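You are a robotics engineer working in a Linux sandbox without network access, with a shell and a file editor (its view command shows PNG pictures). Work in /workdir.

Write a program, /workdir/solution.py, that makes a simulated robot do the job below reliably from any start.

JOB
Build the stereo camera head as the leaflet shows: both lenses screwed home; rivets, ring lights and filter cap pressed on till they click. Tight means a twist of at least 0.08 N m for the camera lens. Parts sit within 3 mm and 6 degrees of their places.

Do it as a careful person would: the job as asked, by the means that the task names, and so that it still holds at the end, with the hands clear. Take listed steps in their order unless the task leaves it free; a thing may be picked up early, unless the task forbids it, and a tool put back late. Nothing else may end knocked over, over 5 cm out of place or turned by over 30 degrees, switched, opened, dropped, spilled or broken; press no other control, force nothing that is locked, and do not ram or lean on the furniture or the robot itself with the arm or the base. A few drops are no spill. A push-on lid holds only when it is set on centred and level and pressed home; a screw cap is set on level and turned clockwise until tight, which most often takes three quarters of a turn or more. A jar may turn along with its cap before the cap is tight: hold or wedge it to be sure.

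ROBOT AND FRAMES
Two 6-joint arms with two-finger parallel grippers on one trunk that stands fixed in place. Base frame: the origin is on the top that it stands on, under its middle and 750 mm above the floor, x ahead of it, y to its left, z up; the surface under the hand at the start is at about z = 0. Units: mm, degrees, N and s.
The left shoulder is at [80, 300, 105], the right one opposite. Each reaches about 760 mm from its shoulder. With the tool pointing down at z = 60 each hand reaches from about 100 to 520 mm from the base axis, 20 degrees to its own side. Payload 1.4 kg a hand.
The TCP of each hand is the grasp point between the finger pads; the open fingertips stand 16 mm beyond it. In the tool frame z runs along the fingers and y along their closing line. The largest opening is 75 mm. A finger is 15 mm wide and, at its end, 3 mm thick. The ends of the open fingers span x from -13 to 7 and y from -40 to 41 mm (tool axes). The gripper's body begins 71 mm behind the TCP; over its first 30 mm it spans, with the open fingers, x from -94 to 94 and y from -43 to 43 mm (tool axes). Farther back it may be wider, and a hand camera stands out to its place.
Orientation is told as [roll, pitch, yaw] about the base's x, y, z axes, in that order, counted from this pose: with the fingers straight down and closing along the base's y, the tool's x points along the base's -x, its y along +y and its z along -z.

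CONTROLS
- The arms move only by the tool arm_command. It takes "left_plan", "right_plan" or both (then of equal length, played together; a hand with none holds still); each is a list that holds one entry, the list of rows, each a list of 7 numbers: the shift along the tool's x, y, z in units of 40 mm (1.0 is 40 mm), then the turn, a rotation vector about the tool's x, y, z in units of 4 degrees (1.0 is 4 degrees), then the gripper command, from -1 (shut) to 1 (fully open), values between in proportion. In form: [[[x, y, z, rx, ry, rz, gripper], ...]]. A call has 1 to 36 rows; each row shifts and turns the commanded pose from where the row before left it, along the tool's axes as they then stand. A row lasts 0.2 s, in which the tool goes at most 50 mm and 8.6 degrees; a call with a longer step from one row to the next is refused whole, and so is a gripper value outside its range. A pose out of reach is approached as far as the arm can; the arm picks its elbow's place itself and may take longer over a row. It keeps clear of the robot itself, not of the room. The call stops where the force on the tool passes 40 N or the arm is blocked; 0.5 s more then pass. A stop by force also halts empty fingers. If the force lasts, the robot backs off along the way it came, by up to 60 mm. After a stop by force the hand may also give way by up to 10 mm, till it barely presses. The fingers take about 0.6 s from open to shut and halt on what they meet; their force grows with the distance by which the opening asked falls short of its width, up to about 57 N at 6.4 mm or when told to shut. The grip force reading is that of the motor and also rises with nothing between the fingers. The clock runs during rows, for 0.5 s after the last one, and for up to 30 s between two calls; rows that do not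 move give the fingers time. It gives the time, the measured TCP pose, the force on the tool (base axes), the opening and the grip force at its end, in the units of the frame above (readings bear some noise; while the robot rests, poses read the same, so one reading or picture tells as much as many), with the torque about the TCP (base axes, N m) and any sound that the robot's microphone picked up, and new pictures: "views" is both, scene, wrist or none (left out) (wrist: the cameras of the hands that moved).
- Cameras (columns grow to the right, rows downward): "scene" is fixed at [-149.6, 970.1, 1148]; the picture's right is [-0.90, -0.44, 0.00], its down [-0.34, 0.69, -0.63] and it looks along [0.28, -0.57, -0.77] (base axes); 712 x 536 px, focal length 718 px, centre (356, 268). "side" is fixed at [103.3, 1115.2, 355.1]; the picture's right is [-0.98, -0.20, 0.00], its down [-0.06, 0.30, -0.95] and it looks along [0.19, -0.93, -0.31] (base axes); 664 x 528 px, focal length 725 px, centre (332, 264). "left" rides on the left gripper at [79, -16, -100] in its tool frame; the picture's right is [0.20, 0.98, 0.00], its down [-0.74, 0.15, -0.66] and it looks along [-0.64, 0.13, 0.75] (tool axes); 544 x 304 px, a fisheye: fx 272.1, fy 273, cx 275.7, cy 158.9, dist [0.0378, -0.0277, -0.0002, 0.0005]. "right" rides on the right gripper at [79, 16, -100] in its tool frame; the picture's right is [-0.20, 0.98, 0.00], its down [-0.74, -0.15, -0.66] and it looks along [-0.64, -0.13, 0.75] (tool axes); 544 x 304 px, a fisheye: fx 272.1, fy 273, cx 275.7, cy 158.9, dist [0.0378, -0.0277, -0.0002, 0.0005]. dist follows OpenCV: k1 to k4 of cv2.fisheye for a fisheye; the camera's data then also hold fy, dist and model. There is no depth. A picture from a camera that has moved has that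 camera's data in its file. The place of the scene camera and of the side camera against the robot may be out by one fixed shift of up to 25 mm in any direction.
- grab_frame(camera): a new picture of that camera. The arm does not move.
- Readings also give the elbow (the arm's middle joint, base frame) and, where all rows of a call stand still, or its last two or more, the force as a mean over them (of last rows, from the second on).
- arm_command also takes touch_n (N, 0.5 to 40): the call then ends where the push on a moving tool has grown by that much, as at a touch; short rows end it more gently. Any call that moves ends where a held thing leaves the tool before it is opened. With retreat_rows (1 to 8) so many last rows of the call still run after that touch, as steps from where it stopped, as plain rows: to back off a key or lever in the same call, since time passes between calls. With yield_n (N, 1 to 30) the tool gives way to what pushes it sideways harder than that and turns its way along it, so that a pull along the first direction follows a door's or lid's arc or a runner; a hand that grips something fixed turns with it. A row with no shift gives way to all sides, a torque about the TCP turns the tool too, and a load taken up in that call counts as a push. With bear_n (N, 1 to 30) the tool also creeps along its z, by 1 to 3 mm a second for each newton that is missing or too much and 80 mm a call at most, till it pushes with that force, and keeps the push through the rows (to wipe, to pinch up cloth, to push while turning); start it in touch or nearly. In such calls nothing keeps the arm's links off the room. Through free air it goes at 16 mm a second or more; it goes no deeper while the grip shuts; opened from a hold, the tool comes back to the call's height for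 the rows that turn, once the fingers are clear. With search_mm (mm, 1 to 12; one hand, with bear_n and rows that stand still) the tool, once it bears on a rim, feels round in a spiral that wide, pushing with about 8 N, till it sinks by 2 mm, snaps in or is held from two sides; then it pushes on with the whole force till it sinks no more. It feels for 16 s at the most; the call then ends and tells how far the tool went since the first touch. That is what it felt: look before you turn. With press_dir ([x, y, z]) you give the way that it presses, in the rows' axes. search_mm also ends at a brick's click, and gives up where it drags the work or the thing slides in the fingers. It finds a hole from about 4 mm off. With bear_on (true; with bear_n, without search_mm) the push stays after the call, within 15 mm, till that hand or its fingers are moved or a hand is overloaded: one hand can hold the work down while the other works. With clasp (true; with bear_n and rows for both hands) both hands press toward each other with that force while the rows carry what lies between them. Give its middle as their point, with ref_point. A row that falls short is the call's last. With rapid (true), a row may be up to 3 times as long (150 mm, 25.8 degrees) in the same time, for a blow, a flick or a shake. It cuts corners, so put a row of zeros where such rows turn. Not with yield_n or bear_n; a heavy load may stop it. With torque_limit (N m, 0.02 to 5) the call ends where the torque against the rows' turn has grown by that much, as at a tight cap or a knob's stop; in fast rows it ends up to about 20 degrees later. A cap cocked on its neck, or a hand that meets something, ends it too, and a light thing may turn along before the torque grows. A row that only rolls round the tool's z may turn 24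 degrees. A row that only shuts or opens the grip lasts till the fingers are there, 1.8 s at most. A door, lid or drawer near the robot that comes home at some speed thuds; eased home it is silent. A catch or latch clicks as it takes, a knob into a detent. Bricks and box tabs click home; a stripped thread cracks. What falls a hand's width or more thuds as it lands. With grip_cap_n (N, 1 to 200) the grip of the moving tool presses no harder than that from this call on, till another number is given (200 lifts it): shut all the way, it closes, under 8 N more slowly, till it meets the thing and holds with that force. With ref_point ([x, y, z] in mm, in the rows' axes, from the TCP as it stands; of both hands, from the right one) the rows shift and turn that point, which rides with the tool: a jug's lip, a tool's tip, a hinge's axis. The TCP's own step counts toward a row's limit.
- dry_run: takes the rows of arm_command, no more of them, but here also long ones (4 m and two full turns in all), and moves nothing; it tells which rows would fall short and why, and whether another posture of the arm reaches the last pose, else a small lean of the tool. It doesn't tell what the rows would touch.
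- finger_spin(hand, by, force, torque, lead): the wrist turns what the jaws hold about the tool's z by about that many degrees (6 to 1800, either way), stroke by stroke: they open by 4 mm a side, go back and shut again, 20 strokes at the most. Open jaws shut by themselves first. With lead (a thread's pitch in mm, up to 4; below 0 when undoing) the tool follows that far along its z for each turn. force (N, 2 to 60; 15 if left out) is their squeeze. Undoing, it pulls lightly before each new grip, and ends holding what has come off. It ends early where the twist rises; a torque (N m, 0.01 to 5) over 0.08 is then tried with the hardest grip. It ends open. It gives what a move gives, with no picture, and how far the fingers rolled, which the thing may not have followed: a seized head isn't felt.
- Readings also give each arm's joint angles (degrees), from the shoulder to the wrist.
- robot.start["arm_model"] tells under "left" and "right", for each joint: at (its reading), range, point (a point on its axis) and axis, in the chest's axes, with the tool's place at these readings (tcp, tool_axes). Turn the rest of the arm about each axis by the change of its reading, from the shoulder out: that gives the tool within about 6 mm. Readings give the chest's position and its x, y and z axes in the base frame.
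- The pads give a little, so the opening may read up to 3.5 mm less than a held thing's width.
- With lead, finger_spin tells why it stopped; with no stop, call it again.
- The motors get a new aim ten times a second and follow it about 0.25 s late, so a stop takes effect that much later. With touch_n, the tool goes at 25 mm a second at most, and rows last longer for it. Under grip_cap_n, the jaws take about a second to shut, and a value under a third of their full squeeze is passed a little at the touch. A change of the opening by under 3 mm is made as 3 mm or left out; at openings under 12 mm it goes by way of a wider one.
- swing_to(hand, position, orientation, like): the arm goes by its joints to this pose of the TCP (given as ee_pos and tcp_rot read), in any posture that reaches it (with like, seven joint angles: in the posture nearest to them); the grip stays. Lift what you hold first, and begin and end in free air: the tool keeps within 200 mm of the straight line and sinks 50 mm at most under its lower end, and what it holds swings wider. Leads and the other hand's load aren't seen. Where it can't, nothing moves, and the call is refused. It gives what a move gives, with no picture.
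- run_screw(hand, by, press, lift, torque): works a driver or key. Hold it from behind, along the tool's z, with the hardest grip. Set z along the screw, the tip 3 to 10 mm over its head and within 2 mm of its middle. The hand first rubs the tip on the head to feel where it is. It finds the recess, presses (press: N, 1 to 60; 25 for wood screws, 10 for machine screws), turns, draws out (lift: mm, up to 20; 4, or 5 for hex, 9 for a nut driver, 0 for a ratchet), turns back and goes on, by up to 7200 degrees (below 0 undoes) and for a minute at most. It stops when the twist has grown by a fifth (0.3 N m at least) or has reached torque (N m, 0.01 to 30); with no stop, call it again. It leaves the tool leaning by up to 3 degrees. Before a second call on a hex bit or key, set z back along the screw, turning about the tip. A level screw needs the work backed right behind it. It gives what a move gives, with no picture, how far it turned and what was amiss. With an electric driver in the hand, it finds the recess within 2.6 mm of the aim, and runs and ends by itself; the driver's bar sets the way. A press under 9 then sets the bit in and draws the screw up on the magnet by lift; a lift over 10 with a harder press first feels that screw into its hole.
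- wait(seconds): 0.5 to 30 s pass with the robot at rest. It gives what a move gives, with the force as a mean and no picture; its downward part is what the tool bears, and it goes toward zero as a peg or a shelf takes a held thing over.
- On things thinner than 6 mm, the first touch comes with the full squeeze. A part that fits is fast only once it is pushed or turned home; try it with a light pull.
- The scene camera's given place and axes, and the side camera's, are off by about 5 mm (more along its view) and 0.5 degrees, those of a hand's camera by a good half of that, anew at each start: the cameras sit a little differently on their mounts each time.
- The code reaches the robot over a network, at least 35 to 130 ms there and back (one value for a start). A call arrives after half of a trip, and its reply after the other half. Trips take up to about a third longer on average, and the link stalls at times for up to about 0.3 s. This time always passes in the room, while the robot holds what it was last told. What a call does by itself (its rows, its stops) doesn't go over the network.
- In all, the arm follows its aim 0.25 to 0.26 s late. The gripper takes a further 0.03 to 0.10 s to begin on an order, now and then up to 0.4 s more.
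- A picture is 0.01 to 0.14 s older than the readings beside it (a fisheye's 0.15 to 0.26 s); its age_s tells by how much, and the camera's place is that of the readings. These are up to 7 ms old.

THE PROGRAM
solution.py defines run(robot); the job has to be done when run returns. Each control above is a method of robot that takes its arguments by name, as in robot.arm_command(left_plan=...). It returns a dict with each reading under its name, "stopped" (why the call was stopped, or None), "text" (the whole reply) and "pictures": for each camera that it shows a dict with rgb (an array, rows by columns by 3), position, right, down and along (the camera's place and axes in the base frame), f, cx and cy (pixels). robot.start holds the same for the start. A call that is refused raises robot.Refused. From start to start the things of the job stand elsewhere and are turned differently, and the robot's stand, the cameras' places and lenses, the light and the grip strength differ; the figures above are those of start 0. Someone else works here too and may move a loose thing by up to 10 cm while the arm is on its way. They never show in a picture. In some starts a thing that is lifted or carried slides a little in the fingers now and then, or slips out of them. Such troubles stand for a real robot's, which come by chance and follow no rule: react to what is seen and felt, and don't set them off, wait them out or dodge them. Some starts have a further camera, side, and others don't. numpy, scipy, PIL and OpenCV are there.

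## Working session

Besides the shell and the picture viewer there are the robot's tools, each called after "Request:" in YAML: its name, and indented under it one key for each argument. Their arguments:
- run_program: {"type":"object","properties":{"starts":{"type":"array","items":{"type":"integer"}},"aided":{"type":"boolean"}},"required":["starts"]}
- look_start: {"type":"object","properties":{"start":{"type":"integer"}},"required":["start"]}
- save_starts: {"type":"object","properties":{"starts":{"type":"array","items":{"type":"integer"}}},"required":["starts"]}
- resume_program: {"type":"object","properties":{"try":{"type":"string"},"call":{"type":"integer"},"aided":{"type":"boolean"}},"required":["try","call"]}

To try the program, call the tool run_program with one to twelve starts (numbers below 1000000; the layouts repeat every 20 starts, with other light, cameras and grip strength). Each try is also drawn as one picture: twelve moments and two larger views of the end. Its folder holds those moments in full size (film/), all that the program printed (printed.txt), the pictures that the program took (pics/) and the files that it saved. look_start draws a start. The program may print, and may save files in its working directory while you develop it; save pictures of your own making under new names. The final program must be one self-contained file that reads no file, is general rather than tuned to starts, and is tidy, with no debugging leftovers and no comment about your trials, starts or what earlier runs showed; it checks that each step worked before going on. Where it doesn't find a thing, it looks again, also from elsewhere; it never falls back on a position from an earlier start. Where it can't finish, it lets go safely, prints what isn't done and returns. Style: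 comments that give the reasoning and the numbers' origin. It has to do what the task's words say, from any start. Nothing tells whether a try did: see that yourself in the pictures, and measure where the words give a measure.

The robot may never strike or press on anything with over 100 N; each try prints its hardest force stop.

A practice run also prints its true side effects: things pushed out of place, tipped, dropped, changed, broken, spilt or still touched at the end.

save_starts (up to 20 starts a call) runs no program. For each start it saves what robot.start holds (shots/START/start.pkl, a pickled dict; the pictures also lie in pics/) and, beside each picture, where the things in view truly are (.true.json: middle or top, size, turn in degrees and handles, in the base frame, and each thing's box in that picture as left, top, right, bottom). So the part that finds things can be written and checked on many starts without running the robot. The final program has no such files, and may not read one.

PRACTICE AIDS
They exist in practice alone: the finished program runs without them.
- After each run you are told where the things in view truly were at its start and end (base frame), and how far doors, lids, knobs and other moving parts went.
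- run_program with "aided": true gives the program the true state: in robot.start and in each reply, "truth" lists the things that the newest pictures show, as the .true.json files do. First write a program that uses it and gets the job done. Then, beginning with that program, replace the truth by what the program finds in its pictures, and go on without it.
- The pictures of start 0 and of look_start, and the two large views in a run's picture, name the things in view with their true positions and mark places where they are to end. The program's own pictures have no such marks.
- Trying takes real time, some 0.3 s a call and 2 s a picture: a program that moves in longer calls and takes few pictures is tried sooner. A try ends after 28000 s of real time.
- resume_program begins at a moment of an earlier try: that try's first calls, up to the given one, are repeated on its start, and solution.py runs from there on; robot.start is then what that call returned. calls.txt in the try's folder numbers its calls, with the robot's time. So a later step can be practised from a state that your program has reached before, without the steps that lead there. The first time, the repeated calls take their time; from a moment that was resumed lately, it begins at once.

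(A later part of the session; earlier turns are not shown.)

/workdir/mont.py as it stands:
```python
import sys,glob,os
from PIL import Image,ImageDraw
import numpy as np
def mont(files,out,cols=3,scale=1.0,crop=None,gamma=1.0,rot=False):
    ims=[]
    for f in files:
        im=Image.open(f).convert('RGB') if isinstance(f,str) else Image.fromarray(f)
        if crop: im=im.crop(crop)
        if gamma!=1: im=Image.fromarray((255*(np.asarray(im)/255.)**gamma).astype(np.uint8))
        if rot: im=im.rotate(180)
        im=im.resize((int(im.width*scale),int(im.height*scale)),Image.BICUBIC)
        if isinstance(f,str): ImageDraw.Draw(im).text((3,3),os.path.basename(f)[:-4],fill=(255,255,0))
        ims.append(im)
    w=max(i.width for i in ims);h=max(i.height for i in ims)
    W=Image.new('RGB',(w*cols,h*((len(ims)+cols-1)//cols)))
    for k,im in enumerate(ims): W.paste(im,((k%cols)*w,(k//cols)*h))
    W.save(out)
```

```bash
cd /workdir; for s in 4 7; do echo == $s; grep -v ' share ' runs/012_start$s/log.txt | cut -c1-150 | head -120; done
```

```text
== 4
   4     5 mount 0.85 [ 5.22  2.79  1.63 -0.03  0.1  -0.05]
   9    13 mount 0.77 [ 3.79  1.51 -5.63 -0.19  0.37  0.14]
  12    20 FOUND housing [280.77 240.81  -0.  ] 171.77 0.01
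  16    29 FOUND sensor board [334.18 474.91  12.21] 94.89 3.87
  16    29 FOUND lens mount [269.15 452.13   4.1 ] 91.10 0.07
  18    32 FOUND face plate [422.79 513.97  19.59] 90.83 0.61
  18    32 FOUND sensor board [332.26 558.04  18.34] 90.73 0.69
  18    32 FOUND dot projector [271.12 582.71   4.52] 88.45 0.09
  18    32 FOUND lens mount [270.99 517.32   4.55] 90.60 0.29
  25    46 FOUND filter cap [ 352.33 -251.45    3.85] 0.00 0.08
  25    46 FOUND rivet [ 266.16 -264.08    6.  ] -0.00 0.13
  25    46 FOUND rivet [ 256.67 -164.25    6.03] 0.00 0.16
  25    46 FOUND rivet [ 260.35 -214.88    5.96] -0.00 0.03
  25    46 FOUND rivet [ 252.88 -113.37    5.86] -0.00 0.06
  25    46 FOUND lens [ 341.52 -189.49    6.1 ] -0.00 0.13
  25    46 FOUND lens [ 335.74 -123.07    6.15] 0.00 0.05
  29    53 FOUND ring light [ 397.53 -228.8     5.38] 0.00 0.23
  35    61 housing goal [160. -30.] -129.22 386.38 from [283.57 236.82] 170.78 639.04
  35    61 grasp housing 92.13 -9.22
  43    75 at grasp [ 0.    0.63 -1.14 -0.12 -0.24 -0.15]
  44    76 gripped 2.80 49.90
  56    94 housing at [-2.92  5.79  0.5  -0.79  0.21 -0.41]
  56    94 STATE before 0
  56    94 grasp sensor board 21.45 0.77
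  58   102 LOST dot projector [269.87 584.82   4.44]
  63   109 at grasp [-3.79  1.43 -0.71 -0.7  -0.61  0.27]
  66   114 LOST lens mount [269.78 518.57   5.86]
  66   114 at grasp [-0.48  0.99  0.14 -0.06 -0.22  0.19]
  67   116 gripped 43.00 50.00
  69   118 in hand [ 0.05 -0.58 10.76] 2.98
  69   118 seat cost 248.69 -39.03
  71   125 STATE over 0
  75   133 hover [-1.38 -0.63] [-1.32 -0.84  1.45  0.17  0.11 -0.28]
  79   141 SETBACK the sensor board has slid in the fingers
  85   156 grasp sensor board 21.51 0.79
  91   162 at grasp [-0.15 -0.78  0.65 -0.09  0.21  0.24]
  92   164 gripped 43.00 49.70
  94   166 in hand [-0.06 -0.14 11.14] 1.12
  94   166 seat cost 253.37 -39.53
  96   173 SETBACK the sensor board has slid in the fingers
 102   188 grasp sensor board 21.39 0.90
 109   197 at grasp [-0.71 -0.14  1.02 -0.11  0.09  0.2 ]
 110   199 gripped 43.00 50.40
 112   200 in hand [-0.13 -0.36 11.18] 0.91
 112   200 seat cost 244.62 -39.16
 114   207 SETBACK the sensor board has slid in the fingers
 120   223 grasp sensor board 21.78 0.25
 127   231 at grasp [-0.34 -0.62  0.57  0.03  0.36  0.1 ]
 128   233 gripped 43.00 49.60
 130   235 in hand [-0.21 -0.07 11.25] 0.46
 130   235 seat cost 243.26 -39.55
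 132   242 SETBACK the sensor board has slid in the fingers
 138   257 grasp sensor board 21.89 0.29
 144   263 at grasp [-0.18 -0.04 -0.44 -0.08 -0.15  0.24]
 145   265 gripped 43.00 49.60
 147   266 in hand [-0.16 -0.27 12.22] 0.86
 147   266 seat cost 248.22 -39.77
 149   274 SETBACK the sensor board has slid in the fingers
 155   289 Traceback (most recent call last):
  File "solution.py", line 1815, in run
    job.prepare(); job.steps=job.steps[:7]; job.assemble()
                                            ~~~~~~~~~~~~^^
  File "solution.py", line 1765, in assemble
    self.attempt(self.fit, step)
    ~~~~~~~~~~~~^^^^^^^^^^^^^^^^
  File "solution.py", line 1749, in attempt
    return action(*arguments)
  File "solution.py", line 1705, in fit
    self.review(arm)
    ~~~~~~~~~~~^^^^^
  File "solution.py", line 1629, in review
    self.check_hold(arm, seen)
    ~~~~~~~~~~~~~~~^^^^^^^^^^^
  File "solution.py", line 1314, in check_hold
    raise Setback(f"the {arm.held.kind.name} has slid in the fingers")
<run_path>.Setback: the sensor board has slid in the fingers

== 7
   4     4 mount 0.83 [-1.36  0.85  2.62 -0.32  0.18  0.1 ]
   9    11 mount 0.78 [-1.17  0.66 -2.44 -0.03  0.27  0.07]
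  12    19 FOUND housing [214.44  99.86  -0.01] 90.63 0.00
  12    19 FOUND face plate [305.   410.67  15.64] 88.68 7.85
  18    30 FOUND sensor board [280.25 556.15  17.83] 90.90 0.80
  18    30 FOUND dot projector [217.63 581.01   4.26] -0.44 0.02
  18    30 FOUND lens mount [218.91 513.58   4.71] 90.39 0.44
  18    30 FOUND lens mount [219.61 446.53   4.45] 90.25 0.30
  20    34 LOST lens mount [219.6  447.09   4.35]
  25    45 FOUND rivet [ 259.05 -152.99    5.76] -0.00 0.06
  25    45 FOUND rivet [ 260.54 -254.6     5.8 ] 0.00 0.08
  25    45 FOUND rivet [ 261.19 -305.49    5.95] 0.00 0.09
  25    45 FOUND rivet [ 259.89 -203.93    5.78] 0.00 0.13
  25    45 FOUND lens [ 342.01 -167.94    6.01] 0.00 0.30
  25    45 FOUND lens [ 342.66 -234.05    6.28] -0.00 0.08
  29    54 LOST lens [ 339.16 -234.61    6.12]
  29    54 FOUND ring light [ 403.72 -276.47    4.88] 0.00 0.18
  29    54 FOUND ring light [ 402.91 -180.81    4.82] 0.00 0.26
  29    54 FOUND filter cap [ 338.88 -297.      3.63] -0.00 0.16
  31    57 FOUND lens [ 335.75 -235.93    8.04] 0.04 3.06
  35    63 housing goal [150. -20.] 76.62 387.82 from [212.52 100.5 ] 91.62 524.76
  35    63 grasp housing 38.89 -88.38
  43    80 at grasp [ 0.55 -0.16 -0.65 -0.04 -0.15  0.15]
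  44    81 gripped 3.00 52.20
  56    96 housing at [ 1.21 -3.1   0.53 -0.06  0.45  0.02]
  56    96 grasp face plate 30.33 89.58
  56    96 plate goal [225. 160.] -30.00
  64   114 at grasp [ 0.46  0.77 -0.17 -0.13 -0.27 -0.02]
  65   115 gripped 5.50 51.90
  74   131 STATE before 0
  74   131 grasp sensor board 24.25 0.30
  76   136 LOST dot projector [219.7  577.5    6.48]
  81   143 at grasp [-1.19 -0.6  -0.21  0.03 -0.02  0.12]
  82   144 gripped 43.00 52.00
  84   146 in hand [-0.11 -1.42 11.71] 0.93
  84   146 seat cost 175.95 -13.88
  86   152 STATE over 0
  89   158 hover [-1.4  -0.94] [-1.28 -1.18  1.59  0.14 -0.33 -0.15]
  92   163 hover [-0.17  0.11] [-0.   -0.21  1.59  0.1  -0.11 -0.23]
  93   165 dipped [-0.78  0.79 -3.83  0.72  0.65  0.18] [-0.46, 0.05, 0.5]
  94   167 lowered [0.13 0.07 7.32 0.45 0.41 0.28] [1.08, -1.57, 10.53] [0.26, -0.04, 0.01]
  95   167 seen    [0.15 0.11 7.79 0.46 0.61 0.29]
  96   169 bear 4 [-0.05  0.36  8.51 -0.09 -0.28  0.07] [0.17, -0.74, 3.49]
  97   170 bear 8 [ 0.29  0.88  7.86  0.06 -0.11  0.07] [-0.73, -0.21, 6.33]
 101   175 PLACED sensor board True [ 0.11 -0.38  0.26  0.24 -0.08 -0.29]
 101   175 STATE before 1
 123   214 FOUND sensor board [281.09 463.94  16.56] 90.54 1.01
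 123   214 grasp sensor board 17.99 0.53
 130   224 at grasp [-0.64 -1.17  1.62  0.2   0.19 -0.01]
 133   230 at grasp [ 0.07 -0.33 -0.96  0.16  0.14  0.42]
 134   231 gripped 43.00 52.20
 136   233 in hand [-0.04  0.42 12.04] 1.01
 136   233 seat cost 174.92 -13.71
 138   239 STATE over 1
 142   247 hover [-0.98 -0.62] [-0.9  -0.84  1.94  0.02 -0.01  0.36]
 144   250 hover [ 0.29 -0.94] [ 0.38 -1.2   1.64  0.19 -0.07 -0.11]
 148   257 hover [-0.07 -0.43] [ 0.04 -0.78  2.19  0.01  0.08  0.27]
 149   259 dipped [-0.47  0.11 -3.    0.99  0.25 -0.07] [-0.7, 1.16, -0.49]
 150   262 lowered [-0.38 -0.88  7.41 -0.62 -0.35 -0.33] [0.73, -1.89, 5.22] [0.15, -0.07, 0.02]
 151   262 seen    [-0.09 -0.09  7.75 -0.47 -0.39 -0.41]
 152   263 bear 4 [ 0.83  0.53  7.11  0.33 -0.09 -0.22] [-0.3, 1.42, 3.87]
 153   265 bear 8 [ 0.98  0.43  6.69  0.28 -0.29 -0.23] [0.45, -0.62, 8.79]
 157   270 PLACED sensor board True [-0.12 -0.3   0.37  0.13 -0.04 -0.22]
 157   270 STATE before 2
 157   270 grasp lens mount 26.39 0.23
 163   280 at grasp [-0.62 -1.52 -0.31 -0.17 -0.03 -0.08]
 165   283 at grasp [-0.31 -0.37 -0.36  0.13  0.12 -0.21]
 166   284 gripped 40.90 52.00
 168   286 in hand [-0.07 -0.3  18.89] 0.65
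 168   286 seat cost 179.00 -13.17
 170   292 STATE over 2
 172   295 hover [-0.95 -0.39] [-0.87 -0.54  1.05  0.15 -0.1  -0.03]
 176   303 hover [-0.19 -0.09] [ 0.12 -0.67  2.92 -0.18 -0.37 -0.04]
 177   305 dipped [-0.11  0.54 -4.61  0.86  0.49  0.46] [-0.23, 0.08, -0.34]
 178   306 lowered [ 0.11 -0.41  1.37  0.08  0.29  0.08] [0.49, -0.9, 3.18] [0.06, -0.02, -0.01]
 179   306 seen    [ 0.38 -0.15  1.4   0.09  0.5   0.45]
 183   311 PLACED lens mount True [ 0.09 -0.52  0.42  0.09 -0.03  0.58]
 183   311 STATE before 3
 187   320 FOUND lens mount [  4.35 303.85   1.67] 15.89 7.15
 187   320 grasp lens mount 53.79 106.30
 188   324   !! arm_command  left hand out of reach, approached as far as the arm can: row 11 (row 11: the arm would meet the robot's body; short by 1
 189   324 SETBACK the lens mount isn't where it was
 190   325 grasp lens mount 53.74 106.30
 191   326   !! arm_command  left hand out of reach, approached as far as the arm can: row 4 (row 4: joint 4 at its end (1 is at the shoulder); short 
 192   326 SETBACK the lens mount isn't where it was
 193   327 grasp lens mount 53.73 106.30
 194   328   !! arm_command  left hand out of reach, approached as far as the arm can: row 1 (row 1: joint 4 at its end (1 is at the shoulder); short 
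 195   328 SETBACK the lens mount isn't where it was
 196   329 grasp lens mount 53.73 106.30
 197   330   !! arm_command  left hand out of reach, approached as far as the arm can: row 1 (row 1: joint 4 at its end (1 is at the shoulder); short 
 198   330 SETBACK the lens mount isn't where it was
 199   331 grasp lens mount 53.73 106.30
 200   332   !! arm_command  left hand out of reach, approached as far as the arm can: row 1 (row 1: joint 4 at its end (1 is at the shoulder); short 
 201   332 SETBACK the lens mount isn't where it was
 202   333 Traceback (most recent call last):
  File "solution.py", line 1815, in run
    job.prepare(); job.steps=job.steps[:7]; job.assemble()
                                            ~~~~~~~~~~~~^^
  File "solution.py", line 1765, in assemble
    self.attempt(self.fit, step)
    ~~~~~~~~~~~~^^^^^^^^^^^^^^^^
  File "solution.py", line 1749, in attempt
    return action(*arguments)
  File "solution.py", line 1700, in fit
    self.pick(arm, part, self.best_grasp(arm, part))
    ~~~~~~~~~^^^^^^^^^^^^^^^^^^^^^^^^^^^^^^^^^^^^^^^
  File "solution.py", line 1280, in pick
    self.watch(arm, thing)
    ~~~~~~~~~~^^^^^^^^^^^^
  File "solution.py", line 1270, in watch
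    raise Setback(f"the {thing.kind.name} isn't where it was")
<run_path>.Setback: the lens mount isn't where it was
```

```bash
cd /workdir; grep -E '^ +(58|66|75|79|96) ' runs/012_start4/log.txt | cut -c1-120; grep -E '^ +(20|29|76|103|105|107|187) ' runs/012_start7/log.txt | cut -c1-120; grep -E '^ 188 ' runs/012_start7/log.txt | cut -c1-420; python - <<'E'
from mont import mont
mont(['runs/012_start4/o/%04d.jpg'%n for n in (58,66,79)]+['runs/012_start7/o/%04d.jpg'%n for n in (20,29,187)],'tmp/a.png',2,0.85)
E
```

```text
  58   102     sensor board share 0.81 n 94 tint 0.85 [0.01 1.16 2.44 0.13 0.36 0.03]
  58   102     face plate share 0.85 n 265 tint 0.88 [-0.17  0.36 -0.39  0.04  0.34 -0.27]
  58   102     sensor board share 0.74 n 103 tint 0.73 [-0.55 -0.44  0.78  0.09 -0.35 -0.64]
  58   102     dot projector share 0.57 n 50 tint 0.36 [-0.6  -1.67  1.57  0.9   0.18  0.17]
  58   102 LOST dot projector [269.87 584.82   4.44]
  58   102     lens mount share 0.75 n 23 tint 0.15 [ 0.25 -0.15 -0.06  0.14 -0.08  0.02]
  66   114     sensor board share 0.82 n 94 tint 0.68 [-0.36 -0.09  0.36 -0.04  0.08 -0.04]
  66   114     face plate share 0.84 n 159 tint 0.59 [-0.3   0.07  0.27  0.05  0.05  0.01]
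  66   114     sensor board share 0.83 n 103 tint 0.84 [-0.1  -0.11  0.07  0.08 -0.17 -0.24]
  66   114     lens mount share 0.76 n 47 tint 0.11 [ 0.3  -0.22  0.08  0.15  0.1   0.  ]
  66   114 LOST lens mount [269.78 518.57   5.86]
  66   114 at grasp [-0.48  0.99  0.14 -0.06 -0.22  0.19]
  75   133     housing share 0.72 n 575 tint 0.85 [ 0.82  0.02  0.63 -0.07  0.36  0.29]
  75   133     sensor board share 0.68 n 71 tint 0.41 [ 0.05 -0.02 -0.23  0.51  0.3   0.08]
  75   133 hover [-1.38 -0.63] [-1.32 -0.84  1.45  0.17  0.11 -0.28]
  79   141     housing share 0.73 n 562 tint 0.87 [ 0.23 -0.02  0.44  0.01  0.14  0.17]
  79   141     sensor board share 0.69 n 71 tint 0.39 [ 0.04  0.01 -0.19  0.45  0.32  0.15]
  79   141 SETBACK the sensor board has slid in the fingers
  96   173     housing share 0.73 n 591 tint 0.86 [-0.3  -0.52  1.61  0.06  0.13  0.04]
  96   173     sensor board share 0.75 n 71 tint 0.39 [ 0.03  0.09 -0.31  0.63  0.7   0.07]
  96   173 SETBACK the sensor board has slid in the fingers
  20    34     face plate share 0.80 n 265 tint 0.93 [ 0.68  1.07  0.8   0.5  -0.01 -0.08]
  20    34     sensor board share 0.72 n 103 tint 0.88 [-0.14 -1.18  1.1  -0.24  0.31 -0.22]
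  20    34     dot projector share 0.85 n 26 tint 0.66 [ 0.16 -1.73  1.26  0.16 -0.15 -0.46]
  20    34     lens mount share 0.76 n 117 tint 0.66 [-0.21 -1.22  1.68  0.53  0.22  0.03]
  20    34     lens mount share 0.78 n 118 tint 0.21 [-0.27 -0.86  1.7   0.19  0.29  0.11]
  20    34 LOST lens mount [219.6  447.09   4.35]
  20    34     ring light share 0.23 n 20 tint 0.67 [-5.62 -7.12 -0.18  0.08  0.03  0.  ]
  20    34     ring light share 0.79 n 7 tint 0.00 [ 4.61  5.15  0.07 -0.01 -0.03  0.  ]
  20    34     ring light share 0.51 n 8 tint 0.49 [-6.6   7.5  -0.11 -0.03  0.02  0.  ]
  20    34     ring light share 0.00 n 0 tint 0.00 [ 5.49  9.29  0.02 -0.03  0.04  0.  ]
  29    54     housing share 0.79 n 106 tint 0.76 [-0.38 -1.97  2.09 -0.23  1.   -0.4 ]
  29    54     rivet share 0.89 n 23 tint 0.75 [-0.53  2.25 -0.85 -0.53  0.01 -0.25]
  29    54     rivet share 0.87 n 23 tint 0.91 [-0.49  1.32 -0.77 -0.1  -0.02 -0.1 ]
  29    54     rivet share 0.91 n 23 tint 0.92 [-0.17  0.5  -1.05  0.01  0.09 -0.02]
  29    54     rivet share 0.84 n 23 tint 0.71 [-0.02  0.16 -0.74 -0.43  0.18 -0.04]
  29    54     lens share 0.70 n 44 tint 0.14 [-0.   -0.12  0.23  0.06  0.2   0.01]
  29    54     lens share 0.54 n 89 tint 0.40 [-0.42 -0.25  0.74 -0.07  0.16  0.01]
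  29    54 LOST lens [ 339.16 -234.61    6.12]
  29    54     lens mount share 0.50 n 112 tint 0.18 [-11.54   8.47  34.04   2.04  10.5  -11.79]
  29    54     lens mount share 0.42 n 119 tint 0.39 [ 22.55 -11.31  -4.66  -6.27   4.62  -5.11]
  29    54     ring light share 0.86 n 80 tint 0.71 [-2.46  0.34  1.82 -0.17  0.07  0.  ]
  29    54 FOUND ring light [ 403.72 -276.47    4.88] 0.00 0.18
  29    54     ring light share 0.87 n 91 tint 0.65 [-2.9  -0.18  1.53 -0.02  0.24  0.01]
  29    54 FOUND ring light [ 402.91 -180.81    4.82] 0.00 0.26
  29    54     filter cap share 0.88 n 34 tint 0.92 [ 2.28 -2.26 -0.97  0.05  0.2  -0.  ]
  29    54 FOUND filter cap [ 338.88 -297.      3.63] -0.00 0.16
  29    54     lens share 0.62 n 88 tint 0.39 [-13.13   0.1    5.4   -1.02   5.45   0.  ]
  76   136     sensor board share 0.78 n 94 tint 0.86 [-0.6   0.48  2.69  0.23  0.73 -0.09]
  76   136     dot projector share 0.58 n 46 tint 0.27 [-0.07  0.15 -0.25  0.34  0.42  0.28]
  76   136 LOST dot projector [219.7  577.5    6.48]
  76   136     lens mount share 0.72 n 21 tint 0.06 [ 0.02 -0.1   0.04  0.18 -0.2   0.15]
 103   178     housing share 0.82 n 334 tint 0.88 [ 0.5   0.62 -1.02  0.36 -0.1   0.01]
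 103   178     face plate share 0.78 n 71 tint 0.83 [0.09 0.8  0.15 0.   0.15 0.27]
 105   182     face plate share 0.77 n 217 tint 0.91 [ 0.79 -0.79 -0.37 -0.38 -0.03  0.1 ]
 107   186     housing share 0.75 n 489 tint 0.91 [-1.85 -0.49  1.11  0.11  0.27 -0.19]
 107   186     face plate share 0.83 n 92 tint 0.84 [ 0.44 -0.75 -0.37  0.12  0.04 -0.15]
 107   186     sensor board share 0.78 n 74 tint 0.51 [-0.24 -0.35 -0.39  0.04  0.26  0.29]
 187   320     lens mount share 0.63 n 33 tint 0.60 [-15.89  -3.35   0.48  -0.75 -12.95 -13.84]
 187   320 FOUND lens mount [  4.35 303.85   1.67] 15.89 7.15
 187   320 grasp lens mount 53.79 106.30
 188   324   !! arm_command  left hand out of reach, approached as far as the arm can: row 11 (row 11: the arm would meet the robot's body; short by 11.0 mm and 1.0 degrees)
```

View /workdir/tmp/a.png

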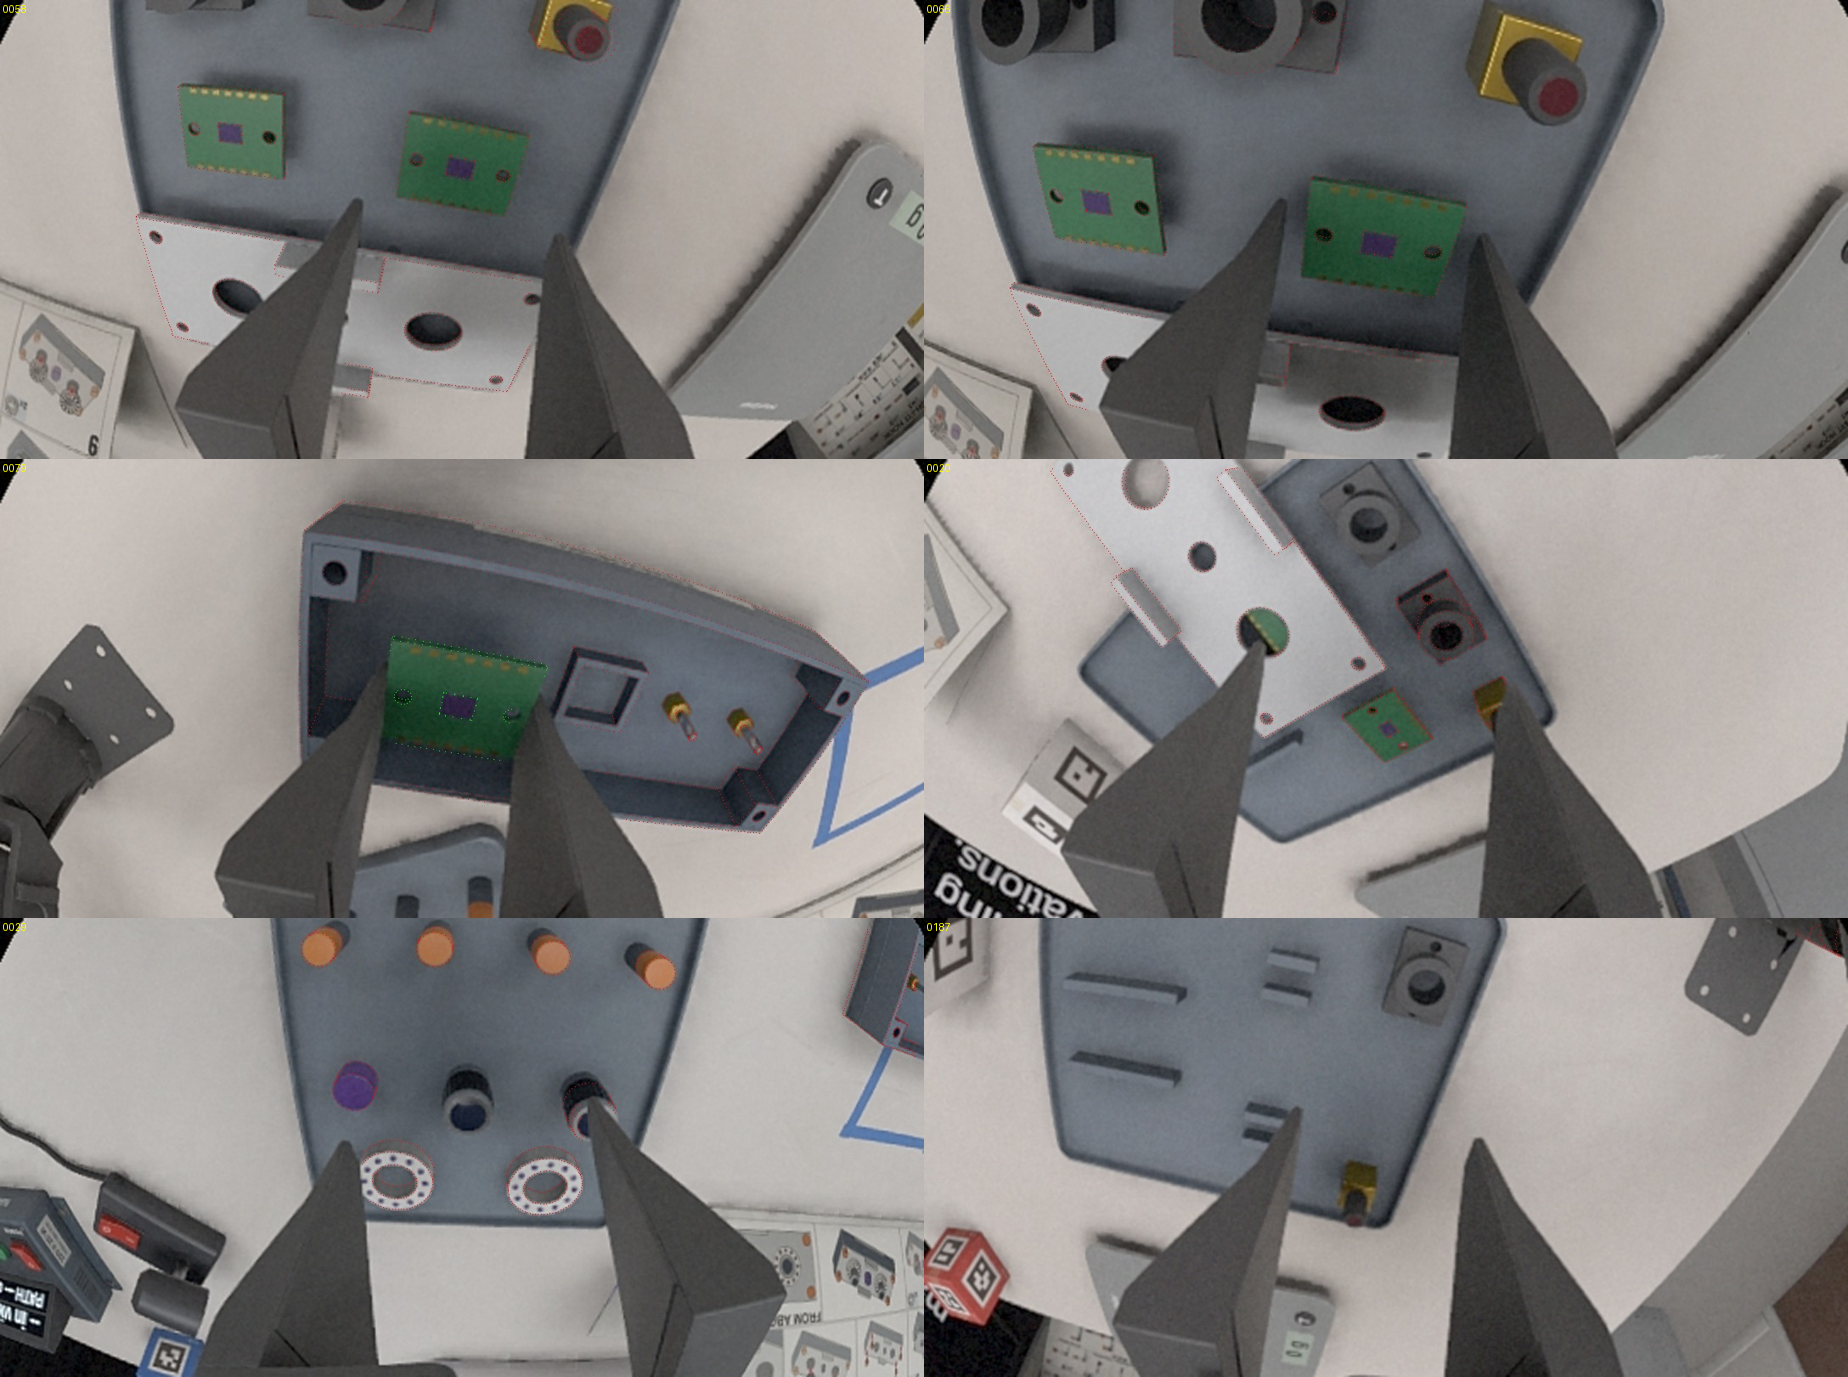

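```bash
cd /workdir; ls; wc -l src/*.py dev/*.py; cat build.sh; cat src/a_geom.py src/b_shape.py
```

```text
__pycache__
build.sh
dev
exp1.py
exp2.py
exp3.py
exp4.py
exp5.py
exp6.py
explib.py
explib2.py
kin.py
mont.py
pics
runs
shots
solution.py
src
start0
tmp
    77 src/a_geom.py
   194 src/b_shape.py
   288 src/c_view.py
    79 src/d_parts.py
    87 src/e_belief.py
   297 src/f_arm.py
   189 src/g_watch.py
   132 src/h_hands.py
   140 src/h_job.py
   284 src/i_job.py
     3 dev/c1.py
    10 dev/c2.py
     9 dev/c3.py
    11 dev/c4.py
    12 dev/c5.py
    11 dev/c6.py
    86 dev/common.py
    10 dev/d1.py
    22 dev/d2.py
    10 dev/d3.py
    21 dev/d4.py
     8 dev/d5.py
    23 dev/f1.py
    10 dev/f2.py
    44 dev/f3.py
    44 dev/hooks.py
    17 dev/k1.py
    18 dev/k2.py
    21 dev/m1.py
    17 dev/m2.py
    33 dev/m3.py
    20 dev/m4.py
    41 dev/x1.py
    18 dev/x2.py
     5 dev/x3.py
  2291 total
#!/bin/bash
# usage: build.sh dev extra.py | build.sh final
cd /workdir
if [ "$1" = final ]; then cat src/*.py | grep -v '# DEV$' > solution.py
else cat src/*.py dev/hooks.py $2 > solution.py; fi
python -m py_compile solution.py
import copy
import math

import cv2
import numpy as np
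from scipy.spatial.transform import Rotation

# ---------------------------------------------------------------------------------------------
# Poses are 4 x 4 matrices in mm. A "twist" is a shift in mm and a turn in degrees.
# ---------------------------------------------------------------------------------------------

FINGERS_DOWN = np.diag([-1.0, 1.0, -1.0])   # the tool's axes at roll = pitch = yaw = 0
UP = np.array([0.0, 0.0, 1.0])


def turn(vector):
    """Rotation matrix of a rotation vector in degrees."""
    return cv2.Rodrigues(np.radians(np.asarray(vector, float)))[0]


def turn_of(R):
    """Rotation vector in degrees of a rotation matrix."""
    return np.degrees(Rotation.from_matrix(R).as_rotvec())


def frame(p=(0, 0, 0), R=np.eye(3)):
    T = np.eye(4)
    T[:3, :3], T[:3, 3] = R, p
    return T


def flat(x=0.0, y=0.0, z=0.0, yaw=0.0):
    return frame((x, y, z), turn((0, 0, yaw)))


def inv(T):
    return frame(-T[:3, :3].T @ T[:3, 3], T[:3, :3].T)


def apply(T, points):
    return np.asarray(points, float) @ T[:3, :3].T + T[:3, 3]


def moved(T, twist):
    """T shifted along and turned about the outer frame's axes, round its own origin."""
    return frame(T[:3, 3] + twist[:3], turn(twist[3:]) @ T[:3, :3])


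def gap(A, B):
    """The twist that takes A to B."""
    return np.r_[B[:3, 3] - A[:3, 3], turn_of(B[:3, :3] @ A[:3, :3].T)]


def raised(T, dz):
    return frame(T[:3, 3] + dz * UP, T[:3, :3])


def wrap(angle, period=360.0):
    return (angle + period / 2) % period - period / 2


def yaw_of(T):
    """Heading of a thing or of the tool; the y axis serves for both."""
    return math.degrees(math.atan2(-T[0, 1], T[1, 1]))


def tilt_of(T):
    return math.degrees(math.acos(np.clip(T[2, 2], -1, 1)))


def norm(v):
    return float(np.linalg.norm(v))


def tool_down(p, yaw, pitch=0.0):
    """Tool pose with the fingers down; a pitch below 0 swings them away from the camera."""
    return frame(p, turn((0, 0, yaw)) @ turn((0, pitch, 0)) @ FINGERS_DOWN)


# ---------------------------------------------------------------------------------------------
# Shapes. Every part is a stack of upright prisms with holes; the fingers are convex hulls.
# An edge is cut into pieces of a few mm, and each piece is looked at in SUB places.
# ---------------------------------------------------------------------------------------------

SUB = 4
PIECE = 4.0


def line_pieces(a, b, count=None):
    """Points and tangents, pieces x SUB x 3 each, of the straight edge from a to b."""
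    a, b = np.asarray(a, float), np.asarray(b, float)
    count = count or max(1, round(norm(b - a) / PIECE))
    share = (np.arange(count * SUB).reshape(count, SUB, 1) + 0.5) / (count * SUB)
    points = a + share * (b - a)
    return points, np.broadcast_to((b - a) / norm(b - a), points.shape)


class Circle:
    def __init__(self, diameter, x=0.0, y=0.0):
        self.r, self.c = diameter / 2, np.array([x, y], float)

    def holds(self, p):
        return ((p[..., :2] - self.c) ** 2).sum(-1) < self.r ** 2

    def span(self, o, d):
        """From which t to which t the rays o + t d run inside."""
        o, d = o[:2] - self.c, d[:, :2]
        a, b = (d * d).sum(1) + 1e-12, d @ o
        half = np.sqrt(np.maximum(b * b - a * (o @ o - self.r ** 2), 0))
        return (-b - half) / a, (-b + half) / a

    def rim(self, z):
        count = max(8, round(2 * np.pi * self.r / PIECE))
        a = (np.arange(count * SUB).reshape(count, SUB) + 0.5) * 2 * np.pi / (count * SUB)
        x, y, zero = np.cos(a), np.sin(a), 0 * a
        return [(np.stack([self.c[0] + self.r * x, self.c[1] + self.r * y, zero + z], -1),
                 np.stack([-y, x, zero], -1))]

    def corners(self):
        return []

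    def flanks(self, eye):
        """Where the outline of the round side runs as seen from the eye."""
        v = eye[:2] - self.c
        if norm(v) < 1.05 * self.r:
            return []
        a, b = math.atan2(v[1], v[0]), math.acos(self.r / norm(v))
        return [self.c + self.r * np.array([math.cos(a + s), math.sin(a + s)]) for s in (b, -b)]


class Rectangle:
    def __init__(self, length, width, x=0.0, y=0.0):
        self.h, self.c = np.array([length, width], float) / 2, np.array([x, y], float)

    def holds(self, p):
        return (np.abs(p[..., :2] - self.c) < self.h).all(-1)

    def span(self, o, d):
        d = np.where(np.abs(d[:, :2]) < 1e-9, 1e-9, d[:, :2])
        a, b = (self.c - self.h - o[:2]) / d, (self.c + self.h - o[:2]) / d
        return np.minimum(a, b).max(1), np.maximum(a, b).min(1)

    def rim(self, z):
        c = self.corners()
        return [line_pieces(np.r_[c[i - 1], z], np.r_[c[i], z]) for i in range(4)]

    def corners(self):
        return self.c + self.h * np.array([[1, 1], [-1, 1], [-1, -1], [1, -1]])


class Prism:
    """An outline drawn up from one height to another. weight says how far its edges are trusted."""

    def __init__(self, outline, foot, top, holes=(), weight=1.0):
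        self.outline, self.foot, self.top, self.holes, self.weight = outline, foot, top, holes, weight

    def holds(self, p):
        inside = (p[..., 2] > self.foot) & (p[..., 2] < self.top) & self.outline.holds(p)
        for hole in self.holes:
            inside &= ~hole.holds(p)
        return inside

    def crossed(self, o, d, end):
        """How much of each ray, from t = 0 to end, lies in the material."""
        dz = np.where(np.abs(d[:, 2]) < 1e-9, 1e-9, d[:, 2])
        a, b = (self.foot - o[2]) / dz, (self.top - o[2]) / dz
        near, far = self.outline.span(o, d)
        near = np.maximum(np.maximum(near, np.minimum(a, b)), 0)
        far = np.minimum(np.minimum(far, np.maximum(a, b)), end)
        length = np.maximum(far - near, 0)
        for hole in self.holes:
            a, b = hole.span(o, d)
            length = length - np.maximum(np.minimum(b, far) - np.maximum(a, near), 0)
        return length

    def shifted(self, offset):
        def carry(shape):
            other = copy.copy(shape)
            other.c = shape.c + offset[:2]
            return other
        return Prism(carry(self.outline), self.foot + offset[2], self.top + offset[2],
                     [carry(h) for h in self.holes], self.weight)


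class Hull:
    """A convex solid between two rings of corners."""

    def __init__(self, first, second):
        self.rails = list(zip(first, second))


def hidden(solids, eye, points):
    """Which points the solids hide from the eye; the last 0.7 mm of a ray may graze its own edge."""
    d = points - eye
    reach = np.linalg.norm(d, axis=1)
    d = d / reach[:, None]
    covered = np.zeros(len(points), bool)
    for solid in solids:
        covered |= solid.crossed(eye, d, reach - 0.7) > 0.02
    return covered


class Body:
    """Prisms that move as one, with the edges that a picture can show of them."""

    def __init__(self, prisms):
        self.prisms = list(prisms)
        edges = []
        for prism in self.prisms:
            for shape in (prism.outline, *prism.holes) if prism.weight else ():
                runs = shape.rim(prism.top) + shape.rim(prism.foot)
                runs += [line_pieces(np.r_[c, prism.foot], np.r_[c, prism.top]) for c in shape.corners()]
                edges += [(p, t, np.full(len(p), prism.weight)) for p, t in runs]
        points, tangents, weights = (np.concatenate(part) for part in zip(*edges))
        # Probe the four quadrants round each piece: one full is a ridge, three a groove (its
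        # shade is soft, so it counts less), two or four a seam that no picture shows.
        t = tangents[:, 1]
        across = np.where(np.abs(t[:, 2:]) > 0.5, [1.0, 0, 0], np.cross(t, UP))
        over = np.cross(t, across)
        full = 0
        for a in (-0.1, 0.1):
            for b in (-0.1, 0.1):
                probe = points[:, 1] + a * across + b * over
                full = full + np.any([prism.holds(probe) for prism in self.prisms], axis=0)
        keep = full % 2 == 1
        self.edges = points[keep], tangents[keep], (weights * np.where(full == 3, 0.3, 1))[keep]

    def seen_from(self, eye):
        """Points, tangents and weights of the pieces that the body itself doesn't hide."""
        edges = [self.edges]
        for prism in self.prisms:
            if prism.weight and isinstance(prism.outline, Circle):
                for c in prism.outline.flanks(eye):
                    p, t = line_pieces(np.r_[c, prism.foot], np.r_[c, prism.top])
                    edges.append((p, t, np.full(len(p), prism.weight)))
        points, tangents, weights = (np.concatenate(part) for part in zip(*edges))
        shown = ~hidden(self.prisms, eye, points[:, ::SUB - 1].reshape(-1, 3)).reshape(-1, 2).any(1)
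        return points[shown], tangents[shown], weights[shown]


class Fingers:
    """Both fingers in the tool's frame, as the hand camera's pictures show them: wedges 13 mm wide
    and 2.8 mm thick at the tip, with an upright front and a back that slopes away from the camera."""

    TIP = 16.0
    LEVELS = [(TIP, -7.0, 2.8, 2.8), (-10.7, -30.7, 7.5, 5.0), (-52.0, -68.0, 24.3, 14.0), (-66.0, -68.0, 25.5, 14.0)]
    FRONT = 5.9     # LEVELS: z, x of the back, thickness at the front and at the back

    def __init__(self, opening, margin=0.0):
        self.hulls, runs = [], []
        for side in (1, -1):
            def at(x, y, z):
                return np.array([x, side * (opening / 2 + y), z])
            rings = [[at(self.FRONT + margin, -margin, z), at(self.FRONT + margin, front + margin, z),
                      at(back - margin, -margin, z), at(back - margin, rear + margin, z)]
                     for z, back, front, rear in self.LEVELS]
            for corner in rings[0]:
                corner[2] += margin
            self.hulls += [Hull(a, b) for a, b in zip(rings, rings[1:])]
            tip, knee, root = rings[:3]
            runs += [line_pieces(tip[0], tip[1]), line_pieces(tip[0], tip[2]), line_pieces(tip[1], knee[1]),
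                     line_pieces(knee[1], (2 * root[1] + knee[1]) / 3), line_pieces(tip[2], knee[2])]
        points, tangents = (np.concatenate(part) for part in zip(*runs))
        self.edges = points, tangents, np.ones(len(points))

    def seen_from(self, eye):
        return self.edges

    def points(self):
        """Points along the corners of both fingers."""
        return np.array([a + s * (b - a) for hull in self.hulls for a, b in hull.rails for s in np.arange(6) / 6])
```

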